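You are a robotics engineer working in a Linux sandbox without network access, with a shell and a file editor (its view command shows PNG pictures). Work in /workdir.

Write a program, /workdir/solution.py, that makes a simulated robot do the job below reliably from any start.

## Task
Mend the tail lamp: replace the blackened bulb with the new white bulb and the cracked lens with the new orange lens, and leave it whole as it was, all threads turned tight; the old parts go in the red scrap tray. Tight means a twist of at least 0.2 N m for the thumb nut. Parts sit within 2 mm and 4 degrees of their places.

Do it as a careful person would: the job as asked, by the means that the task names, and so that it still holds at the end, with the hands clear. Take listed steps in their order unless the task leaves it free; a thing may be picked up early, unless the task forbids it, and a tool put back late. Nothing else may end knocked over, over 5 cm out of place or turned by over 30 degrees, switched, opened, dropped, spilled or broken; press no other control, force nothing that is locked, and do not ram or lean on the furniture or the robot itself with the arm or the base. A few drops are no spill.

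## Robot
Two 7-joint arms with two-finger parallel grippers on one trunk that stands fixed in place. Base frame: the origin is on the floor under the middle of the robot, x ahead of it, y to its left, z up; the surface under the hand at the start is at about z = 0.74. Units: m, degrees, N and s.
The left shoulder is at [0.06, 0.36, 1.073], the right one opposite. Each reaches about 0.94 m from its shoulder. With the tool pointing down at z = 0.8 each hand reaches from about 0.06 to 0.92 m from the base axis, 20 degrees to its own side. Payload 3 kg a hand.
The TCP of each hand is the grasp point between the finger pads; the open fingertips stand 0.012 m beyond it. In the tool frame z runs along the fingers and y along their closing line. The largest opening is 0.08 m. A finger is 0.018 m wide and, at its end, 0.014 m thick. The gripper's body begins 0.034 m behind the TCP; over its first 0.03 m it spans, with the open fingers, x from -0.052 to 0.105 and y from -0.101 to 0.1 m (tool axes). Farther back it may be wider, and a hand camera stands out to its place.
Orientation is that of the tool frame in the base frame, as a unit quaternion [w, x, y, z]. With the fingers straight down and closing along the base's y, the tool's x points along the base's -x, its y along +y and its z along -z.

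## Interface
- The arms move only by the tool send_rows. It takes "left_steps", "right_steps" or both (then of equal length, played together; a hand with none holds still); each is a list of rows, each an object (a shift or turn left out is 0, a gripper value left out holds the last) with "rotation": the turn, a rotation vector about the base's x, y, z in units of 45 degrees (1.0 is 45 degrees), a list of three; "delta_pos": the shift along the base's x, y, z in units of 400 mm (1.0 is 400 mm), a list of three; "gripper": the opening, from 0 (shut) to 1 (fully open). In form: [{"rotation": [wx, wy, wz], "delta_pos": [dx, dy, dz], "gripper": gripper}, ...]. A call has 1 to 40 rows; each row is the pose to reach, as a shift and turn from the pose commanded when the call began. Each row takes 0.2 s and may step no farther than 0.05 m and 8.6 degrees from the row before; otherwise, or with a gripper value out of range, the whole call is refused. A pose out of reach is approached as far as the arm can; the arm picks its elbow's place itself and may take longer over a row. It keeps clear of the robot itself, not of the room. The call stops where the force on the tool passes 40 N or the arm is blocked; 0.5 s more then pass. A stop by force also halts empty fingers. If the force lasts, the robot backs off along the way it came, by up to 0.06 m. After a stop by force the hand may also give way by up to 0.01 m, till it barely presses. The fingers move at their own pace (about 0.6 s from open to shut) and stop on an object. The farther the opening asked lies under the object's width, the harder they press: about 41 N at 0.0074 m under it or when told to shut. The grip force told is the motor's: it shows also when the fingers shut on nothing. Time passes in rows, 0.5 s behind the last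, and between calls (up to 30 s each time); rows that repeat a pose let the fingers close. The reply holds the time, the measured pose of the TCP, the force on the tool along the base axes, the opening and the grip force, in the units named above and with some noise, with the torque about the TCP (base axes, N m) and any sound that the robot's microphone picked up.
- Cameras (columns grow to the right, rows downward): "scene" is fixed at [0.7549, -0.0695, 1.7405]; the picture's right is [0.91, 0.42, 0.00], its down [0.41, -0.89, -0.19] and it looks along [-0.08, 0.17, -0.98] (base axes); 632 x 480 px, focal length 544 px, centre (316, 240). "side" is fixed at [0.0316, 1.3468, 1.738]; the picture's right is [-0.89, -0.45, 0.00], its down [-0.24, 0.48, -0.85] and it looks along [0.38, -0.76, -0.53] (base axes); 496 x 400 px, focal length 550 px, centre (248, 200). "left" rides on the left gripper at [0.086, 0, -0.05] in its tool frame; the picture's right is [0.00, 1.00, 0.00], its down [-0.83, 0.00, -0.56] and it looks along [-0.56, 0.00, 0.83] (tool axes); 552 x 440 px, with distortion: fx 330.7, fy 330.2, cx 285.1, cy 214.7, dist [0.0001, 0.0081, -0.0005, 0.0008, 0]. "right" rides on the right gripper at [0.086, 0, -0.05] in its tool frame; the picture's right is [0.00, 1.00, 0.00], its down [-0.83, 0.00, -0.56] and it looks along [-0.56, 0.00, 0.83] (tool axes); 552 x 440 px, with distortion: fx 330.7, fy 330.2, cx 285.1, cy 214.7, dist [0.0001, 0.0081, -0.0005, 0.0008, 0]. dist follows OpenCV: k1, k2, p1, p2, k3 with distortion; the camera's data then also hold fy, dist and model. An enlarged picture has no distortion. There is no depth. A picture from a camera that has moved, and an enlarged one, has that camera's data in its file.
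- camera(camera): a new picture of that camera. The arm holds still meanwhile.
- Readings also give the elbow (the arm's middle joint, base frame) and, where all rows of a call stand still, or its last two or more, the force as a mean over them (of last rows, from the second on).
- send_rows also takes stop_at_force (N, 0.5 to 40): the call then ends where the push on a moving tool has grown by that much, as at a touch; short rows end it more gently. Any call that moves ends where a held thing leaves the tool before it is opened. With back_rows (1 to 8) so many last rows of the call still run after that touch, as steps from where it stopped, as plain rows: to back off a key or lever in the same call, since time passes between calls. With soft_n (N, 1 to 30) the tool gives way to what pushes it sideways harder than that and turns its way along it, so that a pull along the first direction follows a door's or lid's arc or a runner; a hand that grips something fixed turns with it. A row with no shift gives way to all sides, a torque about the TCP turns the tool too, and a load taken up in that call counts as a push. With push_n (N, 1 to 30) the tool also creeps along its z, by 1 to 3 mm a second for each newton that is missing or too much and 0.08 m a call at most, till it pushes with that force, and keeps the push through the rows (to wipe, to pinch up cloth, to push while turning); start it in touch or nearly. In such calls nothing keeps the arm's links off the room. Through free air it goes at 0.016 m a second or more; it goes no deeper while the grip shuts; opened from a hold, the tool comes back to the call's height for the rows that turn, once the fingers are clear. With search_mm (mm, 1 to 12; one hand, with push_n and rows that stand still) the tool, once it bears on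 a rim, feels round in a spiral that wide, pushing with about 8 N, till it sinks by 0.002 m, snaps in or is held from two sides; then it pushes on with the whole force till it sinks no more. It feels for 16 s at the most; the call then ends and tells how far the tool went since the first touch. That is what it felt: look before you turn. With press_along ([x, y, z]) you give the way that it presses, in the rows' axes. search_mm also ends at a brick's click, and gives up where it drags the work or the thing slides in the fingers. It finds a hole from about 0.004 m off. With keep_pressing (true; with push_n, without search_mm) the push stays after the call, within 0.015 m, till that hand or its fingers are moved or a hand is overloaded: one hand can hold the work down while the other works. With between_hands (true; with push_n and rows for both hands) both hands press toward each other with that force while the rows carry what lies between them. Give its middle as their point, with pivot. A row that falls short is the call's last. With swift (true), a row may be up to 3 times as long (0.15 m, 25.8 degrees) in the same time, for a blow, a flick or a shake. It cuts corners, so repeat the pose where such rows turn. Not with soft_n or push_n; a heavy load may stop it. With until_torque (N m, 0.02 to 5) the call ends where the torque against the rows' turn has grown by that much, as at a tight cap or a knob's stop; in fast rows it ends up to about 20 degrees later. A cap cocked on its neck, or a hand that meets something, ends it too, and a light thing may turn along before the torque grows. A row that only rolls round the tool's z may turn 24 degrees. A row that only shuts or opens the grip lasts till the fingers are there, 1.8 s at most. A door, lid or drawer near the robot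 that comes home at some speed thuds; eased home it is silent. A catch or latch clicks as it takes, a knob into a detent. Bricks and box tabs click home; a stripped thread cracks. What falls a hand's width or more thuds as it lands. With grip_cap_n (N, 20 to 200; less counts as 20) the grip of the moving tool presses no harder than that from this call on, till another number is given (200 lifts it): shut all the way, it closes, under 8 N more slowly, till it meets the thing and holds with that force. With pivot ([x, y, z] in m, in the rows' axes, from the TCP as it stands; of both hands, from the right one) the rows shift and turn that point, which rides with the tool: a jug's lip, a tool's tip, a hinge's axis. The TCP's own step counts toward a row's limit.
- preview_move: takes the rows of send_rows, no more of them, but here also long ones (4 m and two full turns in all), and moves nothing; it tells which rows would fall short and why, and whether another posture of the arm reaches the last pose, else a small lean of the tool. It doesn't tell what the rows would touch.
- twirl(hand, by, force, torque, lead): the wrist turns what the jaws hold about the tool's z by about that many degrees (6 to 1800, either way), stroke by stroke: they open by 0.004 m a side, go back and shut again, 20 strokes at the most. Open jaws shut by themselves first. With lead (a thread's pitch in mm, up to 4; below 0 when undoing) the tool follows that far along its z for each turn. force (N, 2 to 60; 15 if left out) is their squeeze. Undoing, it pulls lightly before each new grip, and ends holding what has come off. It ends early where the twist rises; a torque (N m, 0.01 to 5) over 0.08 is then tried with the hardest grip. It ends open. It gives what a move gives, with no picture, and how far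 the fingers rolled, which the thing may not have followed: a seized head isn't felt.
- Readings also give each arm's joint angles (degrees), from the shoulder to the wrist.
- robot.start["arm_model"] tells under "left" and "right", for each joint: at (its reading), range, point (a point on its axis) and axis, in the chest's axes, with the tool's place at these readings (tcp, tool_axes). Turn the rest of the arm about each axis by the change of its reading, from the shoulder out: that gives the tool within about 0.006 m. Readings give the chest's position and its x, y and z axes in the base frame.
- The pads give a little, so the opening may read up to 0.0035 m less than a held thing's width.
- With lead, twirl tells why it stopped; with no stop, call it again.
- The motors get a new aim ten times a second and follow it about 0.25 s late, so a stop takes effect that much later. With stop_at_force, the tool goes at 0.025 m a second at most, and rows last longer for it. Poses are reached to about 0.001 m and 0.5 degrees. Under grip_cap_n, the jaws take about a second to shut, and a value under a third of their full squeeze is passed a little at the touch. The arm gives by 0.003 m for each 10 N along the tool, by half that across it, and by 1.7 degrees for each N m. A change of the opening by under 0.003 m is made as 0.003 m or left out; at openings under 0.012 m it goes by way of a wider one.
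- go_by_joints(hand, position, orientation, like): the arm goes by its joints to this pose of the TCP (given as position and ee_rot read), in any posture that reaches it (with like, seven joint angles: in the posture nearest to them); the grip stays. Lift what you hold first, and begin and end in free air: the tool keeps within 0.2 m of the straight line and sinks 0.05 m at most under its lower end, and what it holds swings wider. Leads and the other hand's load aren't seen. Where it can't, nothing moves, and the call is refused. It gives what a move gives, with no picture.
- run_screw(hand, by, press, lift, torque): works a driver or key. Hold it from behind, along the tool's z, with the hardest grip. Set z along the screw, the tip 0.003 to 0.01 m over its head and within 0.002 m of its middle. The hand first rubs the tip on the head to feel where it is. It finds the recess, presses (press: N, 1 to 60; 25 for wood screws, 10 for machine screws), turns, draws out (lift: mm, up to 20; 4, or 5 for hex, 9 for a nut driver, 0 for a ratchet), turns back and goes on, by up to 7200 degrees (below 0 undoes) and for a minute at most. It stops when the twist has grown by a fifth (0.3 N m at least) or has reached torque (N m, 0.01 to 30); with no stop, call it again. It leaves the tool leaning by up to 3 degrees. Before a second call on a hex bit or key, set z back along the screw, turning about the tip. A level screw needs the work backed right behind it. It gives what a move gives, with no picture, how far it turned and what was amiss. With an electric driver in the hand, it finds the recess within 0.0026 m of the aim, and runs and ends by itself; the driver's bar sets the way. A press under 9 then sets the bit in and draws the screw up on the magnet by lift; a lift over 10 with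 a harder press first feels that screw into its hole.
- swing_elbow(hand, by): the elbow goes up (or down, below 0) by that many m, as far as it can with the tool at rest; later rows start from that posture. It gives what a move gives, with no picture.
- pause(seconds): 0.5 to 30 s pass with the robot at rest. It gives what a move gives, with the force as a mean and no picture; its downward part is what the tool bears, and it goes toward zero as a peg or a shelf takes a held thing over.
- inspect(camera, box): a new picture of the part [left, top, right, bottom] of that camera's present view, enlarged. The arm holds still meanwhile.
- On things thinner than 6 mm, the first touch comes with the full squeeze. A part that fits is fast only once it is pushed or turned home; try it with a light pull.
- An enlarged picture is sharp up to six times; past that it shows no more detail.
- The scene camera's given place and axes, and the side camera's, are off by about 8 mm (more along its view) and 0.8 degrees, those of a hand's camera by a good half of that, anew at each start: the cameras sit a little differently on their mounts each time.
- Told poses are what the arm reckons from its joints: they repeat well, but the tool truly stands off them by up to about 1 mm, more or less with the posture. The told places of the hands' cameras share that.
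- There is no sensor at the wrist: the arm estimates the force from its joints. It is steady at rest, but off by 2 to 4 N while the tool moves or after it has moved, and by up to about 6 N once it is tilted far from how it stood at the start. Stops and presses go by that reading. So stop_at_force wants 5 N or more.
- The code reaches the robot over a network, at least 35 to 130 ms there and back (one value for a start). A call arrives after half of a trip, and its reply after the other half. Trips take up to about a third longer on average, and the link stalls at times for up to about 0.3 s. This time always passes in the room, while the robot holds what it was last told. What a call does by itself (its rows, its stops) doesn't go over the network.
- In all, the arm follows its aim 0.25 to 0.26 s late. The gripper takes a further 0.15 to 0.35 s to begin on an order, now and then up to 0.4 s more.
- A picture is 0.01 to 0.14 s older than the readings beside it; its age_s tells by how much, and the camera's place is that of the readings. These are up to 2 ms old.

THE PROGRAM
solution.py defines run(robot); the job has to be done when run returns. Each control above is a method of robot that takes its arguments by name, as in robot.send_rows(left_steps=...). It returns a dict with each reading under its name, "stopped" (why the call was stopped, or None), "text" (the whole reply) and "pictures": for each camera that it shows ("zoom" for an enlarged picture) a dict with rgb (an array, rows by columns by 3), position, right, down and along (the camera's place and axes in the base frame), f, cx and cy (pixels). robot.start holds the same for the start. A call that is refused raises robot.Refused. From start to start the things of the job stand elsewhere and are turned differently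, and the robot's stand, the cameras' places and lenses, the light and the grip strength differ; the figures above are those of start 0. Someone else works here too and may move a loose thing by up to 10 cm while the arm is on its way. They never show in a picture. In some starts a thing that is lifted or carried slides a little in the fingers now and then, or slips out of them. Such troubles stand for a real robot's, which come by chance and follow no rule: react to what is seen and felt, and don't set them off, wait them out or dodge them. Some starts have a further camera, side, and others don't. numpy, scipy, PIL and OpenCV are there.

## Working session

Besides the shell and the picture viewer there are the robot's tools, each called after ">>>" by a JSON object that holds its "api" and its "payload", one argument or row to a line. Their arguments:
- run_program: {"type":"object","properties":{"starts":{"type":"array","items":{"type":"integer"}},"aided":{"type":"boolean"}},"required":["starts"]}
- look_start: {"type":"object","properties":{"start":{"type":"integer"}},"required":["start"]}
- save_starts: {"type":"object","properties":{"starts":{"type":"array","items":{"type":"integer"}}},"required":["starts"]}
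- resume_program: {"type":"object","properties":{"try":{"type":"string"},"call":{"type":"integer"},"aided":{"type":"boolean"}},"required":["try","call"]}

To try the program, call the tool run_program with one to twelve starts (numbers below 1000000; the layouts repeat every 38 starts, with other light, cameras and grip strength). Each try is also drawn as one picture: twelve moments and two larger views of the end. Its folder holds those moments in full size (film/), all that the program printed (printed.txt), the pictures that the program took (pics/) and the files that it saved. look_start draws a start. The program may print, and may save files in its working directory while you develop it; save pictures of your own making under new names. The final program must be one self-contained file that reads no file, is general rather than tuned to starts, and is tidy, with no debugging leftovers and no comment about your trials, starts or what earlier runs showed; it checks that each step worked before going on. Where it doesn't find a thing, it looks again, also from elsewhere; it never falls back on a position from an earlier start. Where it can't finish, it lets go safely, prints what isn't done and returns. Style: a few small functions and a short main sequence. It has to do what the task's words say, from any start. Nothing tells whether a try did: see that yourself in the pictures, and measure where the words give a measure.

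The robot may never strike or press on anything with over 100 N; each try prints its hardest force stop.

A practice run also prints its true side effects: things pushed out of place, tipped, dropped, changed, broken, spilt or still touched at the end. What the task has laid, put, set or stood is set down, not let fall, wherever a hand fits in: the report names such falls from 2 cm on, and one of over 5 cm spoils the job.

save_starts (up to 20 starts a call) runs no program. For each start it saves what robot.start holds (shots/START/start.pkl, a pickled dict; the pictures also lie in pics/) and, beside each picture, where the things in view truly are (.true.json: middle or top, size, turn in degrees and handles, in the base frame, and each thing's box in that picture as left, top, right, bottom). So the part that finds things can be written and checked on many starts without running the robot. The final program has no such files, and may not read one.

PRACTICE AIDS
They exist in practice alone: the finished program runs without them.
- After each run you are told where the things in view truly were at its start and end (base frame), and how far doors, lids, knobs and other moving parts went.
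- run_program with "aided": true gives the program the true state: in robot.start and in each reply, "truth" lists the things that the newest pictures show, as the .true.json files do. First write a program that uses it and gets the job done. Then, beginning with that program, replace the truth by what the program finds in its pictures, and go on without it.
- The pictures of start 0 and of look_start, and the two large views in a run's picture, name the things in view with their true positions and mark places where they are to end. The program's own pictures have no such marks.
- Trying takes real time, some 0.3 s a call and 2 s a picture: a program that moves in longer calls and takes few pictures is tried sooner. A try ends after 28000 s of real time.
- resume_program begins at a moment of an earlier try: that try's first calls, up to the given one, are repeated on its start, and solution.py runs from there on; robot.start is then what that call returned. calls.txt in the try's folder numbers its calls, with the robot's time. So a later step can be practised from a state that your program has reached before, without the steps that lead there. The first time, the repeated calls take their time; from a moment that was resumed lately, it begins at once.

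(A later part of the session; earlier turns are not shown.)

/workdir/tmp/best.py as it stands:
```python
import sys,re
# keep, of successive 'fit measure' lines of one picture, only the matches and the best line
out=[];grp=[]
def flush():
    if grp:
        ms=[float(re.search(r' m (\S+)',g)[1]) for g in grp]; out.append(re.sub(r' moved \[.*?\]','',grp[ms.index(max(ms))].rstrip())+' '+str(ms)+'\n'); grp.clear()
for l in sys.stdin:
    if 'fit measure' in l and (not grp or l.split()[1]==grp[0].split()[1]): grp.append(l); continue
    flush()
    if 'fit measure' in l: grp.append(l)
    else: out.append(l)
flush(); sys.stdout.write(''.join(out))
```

>>> {"api": "run_program", "payload": {
  "starts": [3002,3005,3008,3011,3014,3023],
  "aided": true
}}

```text
start 3002: the program ran to its end; ended at 1604 s after 903 calls; force stops 0; side effects: lamp lens cracked on the floor; lamp lens cracked was dropped, not set down; picture: runs/056_start3002/film.png
truly, at the start (base frame, m): tail lamp body middle [0.711, 0.13, 0.766], turned -76.0 degrees; orange lens middle [0.578, 0.418, 0.76], turned 21.0 degrees; red lens middle [0.711, 0.13, 0.782], turned -76.0 degrees; white lens middle [0.726, 0.07, 0.782], turned -76.0 degrees; chrome bezel middle [0.711, 0.13, 0.773], turned -76.0 degrees; white bulb middle [0.54, 0.19, 0.751], turned -178.0 degrees; thumb nut middle [0.685, 0.233, 0.786], turned -76.0 degrees; thumb nut middle [0.737, 0.027, 0.786], turned -76.0 degrees; cracked lens middle [0.696, 0.19, 0.782], turned -76.0 degrees; red scrap tray inside top [0.72, -0.155, 0.744], turned -90.0 degrees; red scrap tray middle [0.72, -0.155, 0.755], turned -90.0 degrees; drilled block middle [0.74, 0.435, 0.749], turned -90.0 degrees; tail lamp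 leaflet middle [0.919, 0.065, 0.873], turned -86.0 degrees
truly, at the end (base frame, m): tail lamp body middle [0.654, 0.088, 0.766], turned -66.0 degrees; orange lens middle [0.556, 0.159, 0.76], turned -177.0 degrees; red lens middle [0.655, 0.088, 0.782], turned -64.0 degrees; white lens middle [0.68, 0.031, 0.782], turned -66.0 degrees; chrome bezel middle [0.676, 0.294, 0.745], turned -65.0 degrees; white bulb middle [0.607, 0.544, 0.751], turned 151.0 degrees; thumb nut middle [0.585, 0.278, 0.747], turned -98.0 degrees; thumb nut middle [0.57, -0.036, 0.747], turned -9.0 degrees; blackened bulb middle [0.629, 0.144, 0.768], turned -66.0 degrees; cracked lens middle [1.502, 0.368, 0.023], turned -51.0 degrees; red scrap tray inside top [0.72, -0.155, 0.744], turned -90.0 degrees; drilled block middle [0.74, 0.435, 0.749], turned -90.0 degrees
FORCED cracked lens -0.026 [0.757, 0.169, 0.76] 180 #158
FORCED cracked lens -0.028 [0.688, 0.148, 0.763] 140 #231
FORCED cracked lens 0.034 [1.309, 0.26, 0.024] 99 #303
Trying to recover the old lens: the cracked lens has fallen and isn't to be seen
Trying to recover the old lens: the cracked lens has fallen and isn't to be seen
Trying to recover the old lens: the cracked lens has fallen and isn't to be seen
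Trying to recover the old lens: the cracked lens has fallen and isn't to be seen
Trying to recover the old lens: the cracked lens has fallen and isn't to be seen
Trying to recover the old lens: the cracked lens has fallen and isn't to be seen
Trying to recover the old lens: the cracked lens has fallen and isn't to be seen
Trying to really scrap: the right hand finds no room or doesn't reach
Trying to really scrap: the cracked lens has fallen and isn't to be seen
Trying to really scrap: the cracked lens has fallen and isn't to be seen
Trying to really scrap: the cracked lens has fallen and isn't to be seen
Trying to really scrap: the cracked lens has fallen and isn't to be seen
Trying to really scrap: the cracked lens has fallen and isn't to be seen
Trying to really scrap: the cracked lens has fallen and isn't to be seen
FORCED orange lens -0.022 [0.556, 0.159, 0.76] 180 #700
Trying to recover the new lens: the cracked lens has fallen and isn't to be seen
Trying to recover the new lens: the cracked lens has fallen and isn't to be seen
Trying to recover the new lens: the cracked lens has fallen and isn't to be seen
Trying to recover the new lens: the cracked lens has fallen and isn't to be seen
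Trying to recover the new lens: the cracked lens has fallen and isn't to be seen
Trying to recover the new lens: the cracked lens has fallen and isn't to be seen
Trying to recover the new lens: the cracked lens has fallen and isn't to be seen
Not done: loosen the blackened bulb; scrap the blackened bulb; fit the new bulb; fit the new lens; put the bezel back; screw a thumb nut tight; screw a thumb nut tight; put the lamp back

start 3005: the program ran to its end; ended at 969 s after 476 calls; force stops 0; side effects: none; picture: runs/056_start3005/film.png
truly, at the start (base frame, m): tail lamp body middle [0.631, 0.15, 0.766], turned -152.0 degrees; orange lens middle [0.744, 0.328, 0.76], turned 5.0 degrees; red lens middle [0.631, 0.15, 0.782], turned -152.0 degrees; white lens middle [0.576, 0.122, 0.782], turned -152.0 degrees; chrome bezel middle [0.631, 0.15, 0.773], turned -152.0 degrees; white bulb middle [0.534, 0.477, 0.751], turned -25.0 degrees; thumb nut middle [0.725, 0.199, 0.786], turned -152.0 degrees; thumb nut middle [0.537, 0.101, 0.786], turned -152.0 degrees; cracked lens middle [0.686, 0.179, 0.782], turned -152.0 degrees; red scrap tray inside top [0.62, -0.105, 0.744], turned -90.0 degrees; red scrap tray middle [0.62, -0.105, 0.755], turned -90.0 degrees; drilled block middle [0.64, 0.485, 0.749], turned -90.0 degrees; tail lamp leaflet middle [0.908, 0.174, 0.873], turned -84.0 degrees
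truly, at the end (base frame, m): tail lamp body middle [0.574, 0.117, 0.766], turned -115.0 degrees; orange lens middle [0.495, 0.596, 0.76], turned 154.0 degrees; red lens middle [0.573, 0.117, 0.782], turned -113.0 degrees; white lens middle [0.547, 0.06, 0.782], turned -115.0 degrees; chrome bezel middle [0.496, 0.312, 0.745], turned -89.0 degrees; white bulb middle [0.534, 0.477, 0.751], turned -25.0 degrees; thumb nut middle [0.646, 0.312, 0.747], turned -137.0 degrees; thumb nut middle [0.465, -0.141, 0.747], turned -47.0 degrees; blackened bulb middle [0.6, 0.173, 0.768], turned -115.0 degrees; cracked lens middle [0.62, -0.121, 0.764], turned -38.0 degrees; red scrap tray inside top [0.62, -0.106, 0.744], turned -90.0 degrees; drilled block middle [0.64, 0.485, 0.749], turned -90.0 degrees; spanner middle [0.667, -0.684, 0.964], turned -86.0 degrees
Trying to undo a thumb nut: the thumb nut slipped out of the fingers
Trying to take off the bezel: the bezel slipped out of the fingers
FORCED cracked lens -0.023 [0.64, 0.021, 0.76] 180 #189
FORCED cracked lens -0.029 [0.599, 0.035, 0.76] 180 #229
FORCED orange lens 0.025 [0.746, -0.029, 0.76] 0 #308
FORCED orange lens 0.041 [0.723, 0.005, 0.764] 99 #350
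FORCED orange lens 0.024 [0.65, 0.031, 0.76] 180 #390
Not done: loosen the blackened bulb; scrap the blackened bulb; fit the new bulb; fit the new lens; put the bezel back; screw a thumb nut tight; screw a thumb nut tight; put the lamp back

start 3008: the program ran to its end; ended at 1554 s after 879 calls; force stops 0; side effects: lamp lens orange on the floor; lamp lens cracked on the floor; lamp lens cracked was dropped, not set down; picture: runs/056_start3008/film.png
truly, at the start (base frame, m): tail lamp body middle [0.764, 0.05, 0.766], turned -129.0 degrees; orange lens middle [0.686, 0.327, 0.76], turned -125.0 degrees; red lens middle [0.764, 0.05, 0.782], turned -129.0 degrees; white lens middle [0.725, 0.002, 0.782], turned -129.0 degrees; chrome bezel middle [0.764, 0.05, 0.773], turned -129.0 degrees; white bulb middle [0.64, 0.228, 0.751], turned -173.0 degrees; thumb nut middle [0.83, 0.133, 0.786], turned -129.0 degrees; thumb nut middle [0.697, -0.032, 0.786], turned -129.0 degrees; cracked lens middle [0.803, 0.099, 0.782], turned -129.0 degrees; red scrap tray inside top [0.77, -0.205, 0.744], turned -90.0 degrees; red scrap tray middle [0.77, -0.205, 0.755], turned -90.0 degrees; drilled block middle [0.79, 0.385, 0.749], turned -90.0 degrees
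truly, at the end (base frame, m): tail lamp body middle [0.674, -0.01, 0.766], turned -114.0 degrees; orange lens middle [0.139, 0.235, 0.023], turned -92.0 degrees; red lens middle [0.674, -0.01, 0.782], turned -114.0 degrees; white lens middle [0.649, -0.066, 0.782], turned -114.0 degrees; chrome bezel middle [0.631, 0.417, 0.745], turned -114.0 degrees; white bulb middle [0.64, 0.228, 0.751], turned -173.0 degrees; thumb nut middle [0.721, 0.191, 0.747], turned -114.0 degrees; thumb nut middle [0.616, 0.13, 0.747], turned -36.0 degrees; blackened bulb middle [0.699, 0.047, 0.768], turned -114.0 degrees; cracked lens middle [0.074, 0.26, 0.02], turned 110.0 degrees; red scrap tray inside top [0.77, -0.205, 0.744], turned -90.0 degrees
FORCED cracked lens 0.027 [0.071, 0.267, 0.022] 161 #141
Trying to recover the old lens: the cracked lens has fallen and isn't to be seen
Trying to recover the old lens: the cracked lens has fallen and isn't to be seen
Trying to recover the old lens: the cracked lens has fallen and isn't to be seen
Trying to fetch the old lens: the cracked lens isn't to be seen
Trying to fetch the old lens: the cracked lens isn't to be seen
Trying to fetch the old lens: the cracked lens isn't to be seen
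Trying to fetch the old lens: the cracked lens isn't to be seen
Trying to fetch the old lens: the cracked lens isn't to be seen
Trying to fetch the old lens: the cracked lens isn't to be seen
Trying to fetch the old lens: the cracked lens isn't to be seen
Trying to really scrap: the cracked lens isn't to be seen
Trying to really scrap: the cracked lens isn't to be seen
Trying to really scrap: the cracked lens isn't to be seen
Trying to really scrap: the cracked lens isn't to be seen
Trying to really scrap: the cracked lens isn't to be seen
Trying to really scrap: the cracked lens isn't to be seen
Trying to really scrap: the cracked lens isn't to be seen
FORCED orange lens -0.036 [0.139, 0.235, 0.023] 99 #702
Trying to recover the new lens: the new lens has fallen and isn't to be seen
Trying to recover the new lens: the new lens has fallen and isn't to be seen
Trying to recover the new lens: the new lens has fallen and isn't to be seen
Trying to recover the new lens: the new lens has fallen and isn't to be seen
Trying to recover the new lens: the new lens has fallen and isn't to be seen
Trying to recover the new lens: the new lens has fallen and isn't to be seen
Trying to recover the new lens: the new lens has fallen and isn't to be seen
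Not done: loosen the blackened bulb; scrap the blackened bulb; fit the new bulb; fit the new lens; put the bezel back; screw a thumb nut tight; screw a thumb nut tight; put the lamp back

start 3011: the program ran to its end; ended at 912 s after 470 calls; force stops 0; side effects: none; picture: runs/056_start3011/film.png
truly, at the start (base frame, m): tail lamp body middle [0.639, 0.144, 0.766], turned -83.0 degrees; orange lens middle [0.492, 0.248, 0.76], turned -142.0 degrees; red lens middle [0.639, 0.144, 0.782], turned -83.0 degrees; white lens middle [0.647, 0.082, 0.782], turned -83.0 degrees; chrome bezel middle [0.639, 0.144, 0.773], turned -83.0 degrees; white bulb middle [0.753, 0.231, 0.751], turned 73.0 degrees; thumb nut middle [0.625, 0.249, 0.786], turned -83.0 degrees; thumb nut middle [0.652, 0.039, 0.786], turned -83.0 degrees; cracked lens middle [0.631, 0.205, 0.782], turned -83.0 degrees; red scrap tray inside top [0.67, -0.155, 0.744], turned -90.0 degrees; red scrap tray middle [0.67, -0.155, 0.755], turned -90.0 degrees; drilled block middle [0.69, 0.435, 0.749], turned -90.0 degrees
truly, at the end (base frame, m): tail lamp body middle [0.611, 0.116, 0.766], turned -82.0 degrees; orange lens middle [0.75, 0.145, 0.76], turned 25.0 degrees; red lens middle [0.611, 0.115, 0.782], turned -82.0 degrees; white lens middle [0.619, 0.054, 0.782], turned -81.0 degrees; chrome bezel middle [0.586, 0.476, 0.745], turned -82.0 degrees; white bulb middle [0.753, 0.231, 0.751], turned 73.0 degrees; thumb nut middle [0.571, 0.31, 0.747], turned -74.0 degrees; thumb nut middle [0.525, -0.095, 0.747], turned -84.0 degrees; blackened bulb middle [0.603, 0.177, 0.768], turned -82.0 degrees; cracked lens middle [0.671, -0.165, 0.768], turned 85.0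 degrees; red scrap tray inside top [0.67, -0.155, 0.744], turned -90.0 degrees; drilled block middle [0.69, 0.435, 0.749], turned -90.0 degrees
FORCED cracked lens -0.034 [0.734, 0.169, 0.76] 180 #143
FORCED cracked lens -0.029 [0.688, 0.118, 0.76] 180 #194
FORCED orange lens 0.041 [0.799, 0.099, 0.76] 0 #268
FORCED orange lens 0.028 [0.813, 0.113, 0.763] 99 #299
Trying to fetch the new lens: the fingers didn't close on the new lens
Trying to fetch the new lens: the fingers didn't close on the new lens
FORCED orange lens 0.037 [0.796, 0.127, 0.76] 0 #443
Not done: loosen the blackened bulb; scrap the blackened bulb; fit the new bulb; fit the new lens; put the bezel back; screw a thumb nut tight; screw a thumb nut tight; put the lamp back

start 3014: the program ran to its end; ended at 1732 s after 892 calls; force stops 0; side effects: lamp lens cracked on the floor; lamp lens cracked was dropped, not set down; picture: runs/056_start3014/film.png
truly, at the start (base frame, m): tail lamp body middle [0.766, 0.123, 0.766], turned -106.0 degrees; orange lens middle [0.612, 0.244, 0.76], turned 151.0 degrees; red lens middle [0.766, 0.123, 0.782], turned -106.0 degrees; white lens middle [0.749, 0.063, 0.782], turned -106.0 degrees; chrome bezel middle [0.766, 0.123, 0.773], turned -106.0 degrees; white bulb middle [0.567, 0.153, 0.751], turned -133.0 degrees; thumb nut middle [0.796, 0.225, 0.786], turned -106.0 degrees; thumb nut middle [0.737, 0.021, 0.786], turned -106.0 degrees; cracked lens middle [0.784, 0.182, 0.782], turned -106.0 degrees; red scrap tray inside top [0.72, -0.205, 0.744], turned -90.0 degrees; red scrap tray middle [0.72, -0.205, 0.755], turned -90.0 degrees; drilled block middle [0.74, 0.385, 0.749], turned -90.0 degrees
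truly, at the end (base frame, m): tail lamp body middle [0.648, 0.048, 0.766], turned -106.0 degrees; orange lens middle [0.571, 0.251, 0.76], turned -13.0 degrees; red lens middle [0.647, 0.048, 0.782], turned -106.0 degrees; white lens middle [0.631, -0.012, 0.782], turned -106.0 degrees; chrome bezel middle [0.586, 0.477, 0.745], turned -106.0 degrees; white bulb middle [0.567, 0.153, 0.751], turned -133.0 degrees; thumb nut middle [0.647, 0.327, 0.747], turned -119.0 degrees; thumb nut middle [0.571, 0.325, 0.747], turned -96.0 degrees; blackened bulb middle [0.665, 0.108, 0.768], turned -106.0 degrees; cracked lens middle [-0.177, 0.238, 0.024], turned 140.0 degrees; red scrap tray inside top [0.72, -0.205, 0.744], turned -90.0 degrees; drilled block middle [0.74, 0.385, 0.749], turned -90.0 degrees
FORCED cracked lens 0.039 [-0.172, 0.234, 0.024] 99 #147
Trying to recover the old lens: the cracked lens has fallen and isn't to be seen
Trying to recover the old lens: the cracked lens has fallen and isn't to be seen
Trying to recover the old lens: the cracked lens has fallen and isn't to be seen
Trying to fetch the old lens: the cracked lens isn't to be seen
Trying to fetch the old lens: the cracked lens isn't to be seen
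Trying to fetch the old lens: the cracked lens isn't to be seen
Trying to fetch the old lens: the cracked lens isn't to be seen
Trying to fetch the old lens: the cracked lens isn't to be seen
Trying to fetch the old lens: the cracked lens isn't to be seen
Trying to fetch the old lens: the cracked lens isn't to be seen
Trying to really scrap: the cracked lens isn't to be seen
Trying to really scrap: the cracked lens isn't to be seen
Trying to really scrap: the cracked lens isn't to be seen
Trying to really scrap: the cracked lens isn't to be seen
Trying to really scrap: the cracked lens isn't to be seen
Trying to really scrap: the cracked lens isn't to be seen
Trying to really scrap: the cracked lens isn't to be seen
FORCED orange lens 0.026 [0.818, 0.06, 0.76] 0 #752
FORCED orange lens 0.027 [0.833, -0.085, 0.76] 0 #793
FORCED orange lens 0.031 [0.866, -0.057, 0.76] 0 #841
Not done: loosen the blackened bulb; scrap the blackened bulb; fit the new bulb; fit the new lens; put the bezel back; screw a thumb nut tight; screw a thumb nut tight; put the lamp back

start 3023: the program ran to its end; ended at 1430 s after 732 calls; force stops 0; side effects: none; picture: runs/056_start3023/film.png
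truly, at the start (base frame, m): tail lamp body middle [0.751, 0.0, 0.766], turned -136.0 degrees; orange lens middle [0.611, 0.2, 0.76], turned 108.0 degrees; red lens middle [0.751, 0.0, 0.782], turned -136.0 degrees; white lens middle [0.706, -0.043, 0.782], turned -136.0 degrees; chrome bezel middle [0.751, 0.0, 0.773], turned -136.0 degrees; white bulb middle [0.747, 0.149, 0.751], turned -125.0 degrees; thumb nut middle [0.827, 0.074, 0.786], turned -136.0 degrees; thumb nut middle [0.674, -0.073, 0.786], turned -136.0 degrees; cracked lens middle [0.795, 0.043, 0.782], turned -136.0 degrees; red scrap tray inside top [0.72, -0.255, 0.744], turned -90.0 degrees; red scrap tray middle [0.72, -0.255, 0.755], turned -90.0 degrees
truly, at the end (base frame, m): tail lamp body middle [0.749, 0.001, 0.766], turned -135.0 degrees; orange lens middle [0.794, 0.044, 0.782], turned 143.0 degrees; red lens middle [0.749, 0.001, 0.782], turned -135.0 degrees; white lens middle [0.705, -0.043, 0.782], turned -132.0 degrees; chrome bezel middle [0.748, 0.001, 0.773], turned -135.0 degrees; white bulb middle [0.794, 0.044, 0.768], turned -142.0 degrees; thumb nut middle [0.825, 0.075, 0.786], turned 101.0 degrees; thumb nut middle [0.674, -0.074, 0.786], turned -172.0 degrees; blackened bulb middle [0.735, -0.301, 0.766], turned -90.0 degrees; cracked lens middle [0.721, -0.24, 0.764], turned -165.0 degrees; red scrap tray inside top [0.72, -0.255, 0.744], turned -90.0 degrees
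FORCED cracked lens -0.023 [0.873, -0.035, 0.76] 0 #156
Trying to fetch the old lens: the hand met something on its way to the cracked lens
Trying to fetch the old lens: the hand met something on its way to the cracked lens
Trying to fetch the old lens: the hand met something on its way to the cracked lens
Trying to fetch the old lens: the hand met something on its way to the cracked lens
FORCED cracked lens 0.038 [0.767, -0.01, 0.76] 180 #221
FORCED orange lens -0.04 [0.531, -0.029, 0.76] 180 #280
FORCED orange lens 0.033 [0.867, 0.032, 0.764] 99 #337
Trying to scrap the cracked lens: the new lens slipped out of the fingers
The tail lamp is mended.
```

```bash
cd /workdir; sed -n '/FORCED cracked lens -0.023/,/FORCED cracked lens 0.038/p' runs/056_start3023/log.txt | grep -v "free_hands" | python3 tmp/best.py | cut -c1-215 | head -42; echo; sed -n '/FORCED orange lens 0.028/,/FORCED orange lens 0.037/p' runs/056_start3011/log.txt | grep -v "free_hands" | python3 tmp/best.py | cut -c1-215 | head -50
```

```text
FORCED cracked lens -0.023 [0.873, -0.035, 0.76] 0 #156
SEARCHED search_lamp cracked lens 0.0 None true [0.873, -0.035, 0.76] 171.0 0 #164
 430.7 #167 by joints left [10.2, -37.0, -19.6, 156.4, -13.6, 59.7, 1.3] -> [-3.3, -35.0, -6.5, 156.6, -4.5, 58.3, -6.3] None
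 435.5 #169    fit measure cracked lens [ 0.8726 -0.0346  0.74  ] [0. 0. 0.] m 1.00 ('ERR', [-0.4, 0.4], 0.76, 171.0, 0) [1.0, 0.65, 0.61]
 437.6 #171    fit track lamp [ 0.6804 -0.0121  0.74  ] [-474.5    0.     0. ] m 0.89 moved [0.2 0.1 0. ] ('ERR', [-0.6, 0.9], 0.766, -114.0, 0) 
 437.6    plan reach_for [ 0.8726 -0.0346  0.765 ] -164.5 -45
 442.3 #173    fit measure cracked lens [ 0.8722 -0.0345  0.74  ] [0. 0. 0.] m 0.96 ('ERR', [-0.8, 0.5], 0.76, 171.0, 0) [0.96, 0.44, 0.35]
 445.0 #174 r go<lower<reach_for [ 0.8758 -0.0346  0.787 ] [195.  -45.9] F [-0.7, -1.5, -0.8] Tz -0.19 w 0.0623 j3 18 stopped in row 5 (right hand): the arm was blocked (forearm on somethi 
Trying to fetch the old lens: the hand met something on its way to the cracked lens
 452.8 #179    fit track lamp [ 0.6813 -0.0116  0.74  ] [-474.4    0.     0. ] m 0.89 moved [1.  0.5 0. ] ('ERR', [-0.7, 0.4], 0.766, -114.0, 0) 
 452.8    plan reach_for [ 0.8722 -0.0345  0.765 ] -194.4 -54
 456.9 #181    fit measure cracked lens [ 0.8727 -0.0343  0.74  ] [0. 0. 0.] m 0.96 ('ERR', [-0.3, 0.7], 0.76, 171.0, 0) [0.96, 0.42, 0.26]
 461.2 #184 r go<lower<reach_for [ 0.876  -0.0338  0.795 ] [164.7 -55. ] F [0.7, -3.3, -1.6] Tz 0.17 w 0.0612 j3 -5 stopped in row 5 (right hand): the arm was blocked (forearm on somethi 
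Trying to fetch the old lens: the hand met something on its way to the cracked lens
 468.1 #189    fit track lamp [ 0.6832 -0.0103  0.74  ] [-474.3    0.     0. ] m 0.88 moved [1.8 1.3 0. ] ('ERR', [-0.8, 0.7], 0.766, -114.0, 0) 
 468.1    plan reach_for [ 0.8727 -0.0343  0.765 ] -164.3 -45
 472.9 #191    fit measure cracked lens [ 0.8723 -0.034   0.74  ] [0. 0. 0.] m 0.97 ('ERR', [-0.7, 1.0], 0.76, 171.0, 0) [0.97, 0.39, 0.35]
 476.6 #193 r go<lower<reach_for [ 0.8769 -0.0361  0.7851] [195.5 -45.7] F [0.0, -1.1, -2.5] Tz -0.15 w 0.0619 j3 14 stopped in row 5 (right hand): the arm was blocked (forearm on somethi 
Trying to fetch the old lens: the hand met something on its way to the cracked lens
 483.9 #198    fit track lamp [ 0.6859 -0.0073  0.74  ] [-474.3    0.     0. ] m 0.87 moved [2.8 3.  0. ] ('ERR', [-1.1, 0.7], 0.766, -114.0, 0) 
 483.9    plan reach_for [ 0.8723 -0.034   0.765 ] -194.3 -54
 488.1 #200    fit measure cracked lens [ 0.8727 -0.0341  0.74  ] [0. 0. 0.] m 0.98 ('ERR', [-0.3, 0.9], 0.76, 171.0, 0) [0.98, 0.45, 0.29]
 490.5 #201 r go<lower<reach_for [ 0.8747 -0.0333  0.7919] [165.5 -54.6] F [0.5, -2.1, -0.5] Tz 0.07 w 0.0612 j3 -8 stopped in row 5 (right hand): the arm was blocked (forearm on somethi 
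Trying to fetch the old lens: the hand met something on its way to the cracked lens
 497.5 #206    fit track lamp [ 0.6872 -0.0063  0.74  ] [-474.2    0.     0. ] m 0.88 moved [1.2 1.  0. ] ('ERR', [-0.8, 0.7], 0.766, -114.0, 0) 
 497.5    plan reach_for [ 0.8727 -0.0341  0.765 ] -134.2 -36
 502.7 #208    fit measure cracked lens [ 0.8721 -0.0345  0.74  ] [0. 0. 0.] m 1.00 ('ERR', [-0.9, 0.5], 0.76, 171.0, 0) [1.0, 0.36, 0.41]
 508.0 #212 r go<lower<reach_for [ 0.8719 -0.0351  0.7664] [225.5 -35.9] F [0.6, -1.7, -2.1] Tz -0.15 w 0.0612 j3 45  
 511.1 #214 r grip<clasp<take [ 0.8722 -0.0336  0.7654] [226.  -35.9] F [1.0, -0.8, 0.1] Tz -0.12 w 0.0433 j3 45  
 512.0 #215 r shift<pick<carry [ 0.8721 -0.0341  0.79  ] [225.9 -36. ] F [0.7, -1.5, -0.2] Tz -0.11 w 0.0433 j3 44  
 516.2 #216 r travel<_drop<scrap [0.7209 0.027  0.8411] [107.3 -36.2] F [0.0, -3.2, 0.4] Tz 0.15 w 0.0433 j3 -7  ['right hand out of reach, approached as far as the arm can: row 18 (row 18: the arm is stretched; sho
 517.1 #217 r travel<_drop<scrap [0.7175 0.0277 0.8405] [105.9 -36. ] F [-0.8, -3.9, 0.7] Tz 0.28 w 0.0433 j3 -7  ['right hand out of reach, approached as far as the arm can: row 1 (row 1: the arm is stretched; shor
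 519.7 #219 r shift<_drop<scrap [0.7178 0.028  0.8906] [106.1 -36. ] F [-0.4, -1.1, 1.6] Tz 0.08 w 0.0703 j3 -10  
 520.7 #220 r shift<_drop<scrap [0.7179 0.0277 0.941 ] [106.  -35.8] F [-3.1, -0.5, 0.1] Tz 0.2 w 0.0703 j3 -11  
FORCED cracked lens 0.038 [0.767, -0.01, 0.76] 180 #221

FORCED orange lens 0.028 [0.813, 0.113, 0.763] 99 #299
SEARCHED search_lamp new lens 0.0 None true [0.813, 0.113, 0.763] -2.0 99 #305
 653.1 #308 by joints left [6.8, -36.3, -16.5, 156.6, -11.3, 58.8, -0.8] -> [-3.4, -35.1, -6.5, 156.6, -4.6, 58.3, -6.4] None
 659.0 #310    fit measure new lens [0.8132 0.1135 0.74  ] [97.9  0.   0. ] m 0.72 ('ERR', [0.2, 0.5], 0.763, -2.0, 99) [0.56, 0.72, 0.52]
 667.0 #314    fit track lamp [0.6111 0.1147 0.74  ] [-442.1    0.     0. ] m 0.93 moved [ 0.3 -0.2  0. ] ('ERR', [0.1, -1.3], 0.766, -82.0, 0) 
 667.0    plan reach_for [0.8132 0.1135 0.765 ] 177.9 -36
 670.8 #316    fit measure new lens [0.8123 0.1108 0.74  ] [90.8  0.   0. ] m 0.60 ('ERR', [-0.7, -2.2], 0.763, -2.0, 99) [0.38, 0.6, 0.18]
 674.7 #318 l go<lower<reach_for [0.8126 0.1102 0.7673] [-189.   -35.9] F [-1.2, 0.5, 0.0] Tz 0.16 w 0.0619 j3 1  
 677.7 #320 l grip<clasp<take [0.8122 0.1115 0.7649] [-189.5  -35.9] F [-1.1, 1.0, -0.1] Tz 0.0 w 0.0244 j3 2  
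Trying to fetch the new lens: the fingers didn't close on the new lens
SEARCHED search_lamp new lens 0.0 None true [0.813, 0.113, 0.763] -2.0 99 #323
 687.7 #326    fit measure new lens [0.8261 0.1352 0.74  ] [0. 0. 0.] m 0.57 ('ERR', [12.1, 5.2], 0.762, -26.0, 157) [0.57, 0.55, 0.42]
 690.5 #328    fit track lamp [0.6111 0.1149 0.74  ] [-442.2    0.     0. ] m 0.93 moved [-0.   0.2  0. ] ('ERR', [0.1, -1.1], 0.766, -82.0, 0) 
 690.5    plan reach_for [0.8261 0.1352 0.765 ] -542.2 -45
 694.4 #330    fit measure new lens [0.8005 0.1424 0.74  ] [0. 0. 0.] m 0.47 ('ERR', [-13.5, 12.4], 0.762, -26.0, 157) [0.47, 0.38, 0.4]
 703.6 #335    fit measure new lens [0.8096 0.1182 0.74  ] [0. 0. 0.] m 0.64 ('ERR', [-4.4, -11.8], 0.762, -26.0, 157) [0.64, 0.55, 0.51]
 703.6    plan reach_for [0.8096 0.1182 0.765 ] -362.2 0
 712.0 #341    fit measure new lens [0.8085 0.1208 0.74  ] [0. 0. 0.] m 0.61 ('ERR', [-5.5, -9.2], 0.762, -26.0, 157) [0.61, 0.46, 0.54]
 712.0    plan reach_for [0.8085 0.1208 0.765 ] -362.2 0
 720.4 #347    fit measure new lens [0.8099 0.1196 0.74  ] [0. 0. 0.] m 0.55 ('ERR', [-4.1, -10.4], 0.762, -26.0, 157) [0.55, 0.49, 0.52]
 720.4    plan reach_for [0.8099 0.1196 0.765 ] -362.2 0
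 728.9 #352 l go<lower<reach_for [0.8103 0.1205 0.7674] [-2.5  0.5] F [-3.0, 0.7, 0.9] Tz -0.15 w 0.0619 j3 -8  
 732.2 #354 l grip<clasp<take [0.8096 0.1185 0.7652] [-1.9 -0. ] F [-0.2, 0.3, 2.1] Tz -0.12 w 0.0158 j3 -8  
Trying to fetch the new lens: the fingers didn't close on the new lens
SEARCHED search_lamp new lens 0.0 None true [0.814, 0.13, 0.762] -26.0 157 #357
 736.9 #359    fit measure new lens [0.8105 0.1154 0.74  ] [0. 0. 0.] m 1.00 ('ERR', [0.5, -0.6], 0.76, -37.0, 180) [0.5, 0.62, 1.0]
 739.6 #361    fit track lamp [0.611 0.115 0.74 ] [-442.1    0.     0. ] m 0.93 moved [-0.1  0.1  0. ] ('ERR', [0.0, -1.0], 0.766, -82.0, 0) 
 739.6    plan reach_for [0.8105 0.1154 0.765 ] -542.1 -36
 743.4 #363    fit measure new lens [0.8084 0.116  0.74  ] [0. 0. 0.] m 0.68 ('ERR', [-1.6, 0.0], 0.76, -37.0, 180) [0.34, 0.42, 0.68]
 747.0 #365 l go<lower<reach_for [0.809  0.1163 0.7673] [-181.9  -36. ] F [-1.7, 0.3, -0.3] Tz -0.06 w 0.0619 j3 -5  
 749.2 #367 l grip<clasp<take [0.8083 0.1155 0.7652] [-182.3  -36. ] F [-2.0, 1.0, 0.1] Tz -0.05 w 0.0498 j3 -5  
 750.0 #368 l shift<pick<fetch [0.8077 0.1166 0.7887] [-182.3  -35.8] F [-2.0, 1.6, 0.4] Tz 0.02 w 0.0498 j3 -4  
 750.0    plan set_down [ 0.5249 -0.005   0.7652] -542.1 -36
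 756.1 #370 l go<set_down<park [ 0.5252 -0.0057  0.7736] [-182.2  -36.3] F [-4.5, 2.0, 0.1] Tz -0.11 w 0.0498 j3 -53  
 758.0 #371 l shift<touch_down<feel_for [ 0.525  -0.0054  0.7654] [-182.3  -36.1] F [-2.8, 2.0, 1.6] Tz -0.08 w 0.0498 j3 -53 stopped in row 7 (left hand): the force on the tool changed by as much 
 759.0 #372 l grip<let_go<set_down [ 0.525  -0.0054  0.7654] [-182.3  -36.3] F [-2.8, 2.0, 1.3] Tz -0.07 w 0.0658 j3 -53  
 760.0 #373 l shift<back_off<set_down [ 0.514  -0.0047  0.8068] [-182.4  -36.3] F [-2.7, 0.8, -0.9] Tz -0.19 w 0.0658 j3 -51  
 760.0    plan reach_for [ 0.5251 -0.0054  0.765 ] -352.1 25.0
 768.5 #378    fit measure new lens [ 0.5268 -0.0067  0.74  ] [0. 0. 0.] m 0.93 ('ERR', [0.8, -0.7], 0.76, -37.0, 180) [0.48, 0.65, 0.93]
 768.5    plan reach_for [ 0.5268 -0.0067  0.765 ] -352.1 25.0
 770.9 #380    fit measure new lens [ 0.5273 -0.0062  0.74  ] [0. 0. 0.] m 0.73 ('ERR', [1.3, -0.2], 0.76, -37.0, 180) [0.49, 0.38, 0.17, 0.52, 0.38, 0.73]
 776.4 #383 l go<lower<reach_for [ 0.527  -0.0064  0.7672] [ 7.6 25.2] F [-1.7, 1.9, 2.4] Tz -0.08 w 0.0618 j3 -35  
 778.7 #385 l grip<clasp<take [ 0.5276 -0.0058  0.7646] [ 7.9 24.9] F [-1.5, 1.6, -0.3] Tz 0.0 w 0.0439 j3 -34  
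 779.5 #386 l shift<pick<fetch [ 0.5271 -0.0058  0.7893] [ 7.8 24.9] F [-1.2, 1.9, -1.1] Tz -0.07 w 0.0439 j3 -37  
 779.5    plan set_down [ 0.5316 -0.0263  0.7634] -165 -55.0
 788.3 #389 l go<set_down<park [ 0.5318 -0.0262  0.7717] [-165.3  -54.8] F [0.5, 2.2, 1.0] Tz 0.03 w 0.0439 j3 -30  
 790.4 #390 l shift<touch_down<feel_for [ 0.5322 -0.0264  0.7631] [-165.3  -54.8] F [-0.5, 2.0, 0.5] Tz -0.18 w 0.0439 j3 -30 stopped in row 7 (left hand): the force on the tool changed by as much 
 791.9 #391 l grip<let_go<set_down [ 0.5317 -0.0255  0.7632] [-165.3  -54.8] F [-0.2, 2.4, 0.1] Tz -0.19 w 0.06 j3 -30  
 793.0 #392 l shift<back_off<set_down [ 0.5172 -0.029   0.8005] [-165.7  -55. ] F [-1.9, 1.3, -1.0] Tz -0.25 w 0.06 j3 -30  
 793.0    plan reach_for [ 0.5557 -0.0202  0.765 ] -332.1 0
```

```bash
cd /workdir && for s in 3008 3014; do grep -n "Trying\|fit measure cracked.* m 0.[5-9]\|SEARCHED" runs/056_start$s/log.txt | cut -c1-200 | head -16; echo; done
```

```text
98:SEARCHED search_lamp cracked lens 0.0 None true [0.074, 0.26, 0.02] 110.0 180 #149
118:Trying to recover the old lens: the cracked lens has fallen and isn't to be seen
122:SEARCHED search_lamp cracked lens 0.0 None true [0.074, 0.26, 0.02] 110.0 180 #179
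142:Trying to recover the old lens: the cracked lens has fallen and isn't to be seen
146:SEARCHED search_lamp cracked lens 0.0 None true [0.074, 0.26, 0.02] 110.0 180 #209
158: 529.8 #230    fit measure cracked lens [0.7906 0.4547 0.74  ] [80.8  0.   0. ] m 0.55 moved [ 2.4 -5.1  0. ] ('ERR', [716.6, 194.7], 0.02, 110.0, 180) 
161: 529.8 #230    fit measure cracked lens [0.7804 0.4571 0.74  ] [278.9   0.    0. ] m 0.52 moved [ 4.2 -2.1  0. ] ('ERR', [706.4, 197.1], 0.02, 110.0, 180) 
163: 529.8 #230    fit measure cracked lens [0.7961 0.3103 0.74  ] [0. 0. 0.] m 0.50 moved [5.6 4.8 0. ] ('ERR', [722.1, 50.3], 0.02, 110.0, 180) 
164: 529.8 #230    fit measure cracked lens [0.7909 0.3068 0.74  ] [93.9  0.   0. ] m 0.55 moved [0.4 1.3 0. ] ('ERR', [716.9, 46.8], 0.02, 110.0, 180) 
166:Trying to recover the old lens: the cracked lens has fallen and isn't to be seen
170:SEARCHED search_lamp cracked lens 0.0 None true [0.074, 0.26, 0.02] 110.0 180 #239
182: 577.6 #260    fit measure cracked lens [0.7899 0.3046 0.74  ] [271.1   0.    0. ] m 0.53 moved [ 2.9 -3.4  0. ] ('ERR', [715.9, 44.6], 0.02, 110.0, 180) 
185: 577.6 #260    fit measure cracked lens [0.7903 0.3027 0.74  ] [88.  0.  0.] m 0.59 moved [ 5.3 -0.3  0. ] ('ERR', [716.3, 42.7], 0.02, 110.0, 180) 
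200: 588.1 #266    fit measure cracked lens [0.7836 0.2923 0.74  ] [87.8  0.   0. ] m 0.73 moved [-4.8 -1.5  0. ] ('ERR', [709.6, 32.3], 0.02, 110.0, 180) 
201: 588.1 #266    fit measure cracked lens [0.7858 0.2984 0.74  ] [0. 0. 0.] m 0.50 moved [-2.6  4.6  0. ] ('ERR', [711.8, 38.4], 0.02, 110.0, 180) 
213: 595.1 #270    fit measure cracked lens [0.6255 0.1273 0.74  ] [0. 0. 0.] m 0.59 moved [ 3.9 -8.   0. ] ('ERR', [551.5, -132.7], 0.02, 110.0, 180) 

100:SEARCHED search_lamp cracked lens 0.0 None true [-0.177, 0.238, 0.024] 140.0 99 #155
106: 460.1 #176    fit measure cracked lens [0.7393 0.4541 0.74  ] [78.2  0.   0. ] m 0.50 moved [ 3.  -6.2  0. ] ('ERR', [916.3, 216.1], 0.024, 140.0, 99) 
111: 460.1 #176    fit measure cracked lens [0.7447 0.3131 0.74  ] [0. 0. 0.] m 0.50 moved [5.2 4.6 0. ] ('ERR', [921.7, 75.1], 0.024, 140.0, 99) 
112: 460.1 #176    fit measure cracked lens [0.7407 0.3112 0.74  ] [85.1  0.   0. ] m 0.53 moved [1.2 2.7 0. ] ('ERR', [917.7, 73.2], 0.024, 140.0, 99) 
114:Trying to recover the old lens: the cracked lens has fallen and isn't to be seen
118:SEARCHED search_lamp cracked lens 0.0 None true [-0.177, 0.238, 0.024] 140.0 99 #185
120: 514.6 #206    fit measure cracked lens [0.7308 0.4612 0.74  ] [0. 0. 0.] m 0.50 moved [-4.9  1.2  0. ] ('ERR', [907.8, 223.2], 0.024, 140.0, 99) 
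124: 514.6 #206    fit measure cracked lens [0.7393 0.4494 0.74  ] [78.6  0.   0. ] m 0.50 moved [  2.5 -10.6   0. ] ('ERR', [916.3, 211.4], 0.024, 140.0, 99) 
127: 514.6 #206    fit measure cracked lens [0.7298 0.2893 0.74  ] [0.4 0.  0. ] m 0.62 moved [ 3.8 -2.7  0. ] ('ERR', [906.8, 51.3], 0.024, 140.0, 99) 
128: 514.6 #206    fit measure cracked lens [0.7322 0.2989 0.74  ] [0. 0. 0.] m 0.67 moved [6.2 6.9 0. ] ('ERR', [909.2, 60.9], 0.024, 140.0, 99) 
131: 522.6 #211    fit measure cracked lens [0.7317 0.3055 0.74  ] [270.8   0.    0. ] m 0.51 moved [-6.4 -4.4  0. ] ('ERR', [908.7, 67.5], 0.024, 140.0, 99) 
134: 522.6 #211    fit measure cracked lens [0.7317 0.3055 0.74  ] [270.8   0.    0. ] m 0.51 moved [-6.4 -4.4  0. ] ('ERR', [908.7, 67.5], 0.024, 140.0, 99) 
142:Trying to recover the old lens: the cracked lens has fallen and isn't to be seen
145:SEARCHED search_lamp cracked lens 0.0 None true [-0.177, 0.238, 0.024] 140.0 99 #219
147: 568.6 #239    fit measure cracked lens [0.7393 0.462  0.74  ] [191.2   0.    0. ] m 0.51 moved [2.2 1.  0. ] ('ERR', [916.3, 224.0], 0.024, 140.0, 99) 
150: 568.6 #239    fit measure cracked lens [0.732  0.3067 0.74  ] [-1.5  0.   0. ] m 0.55 moved [-3.4 -0.3  0. ] ('ERR', [909.0, 68.7], 0.024, 140.0, 99) 
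```

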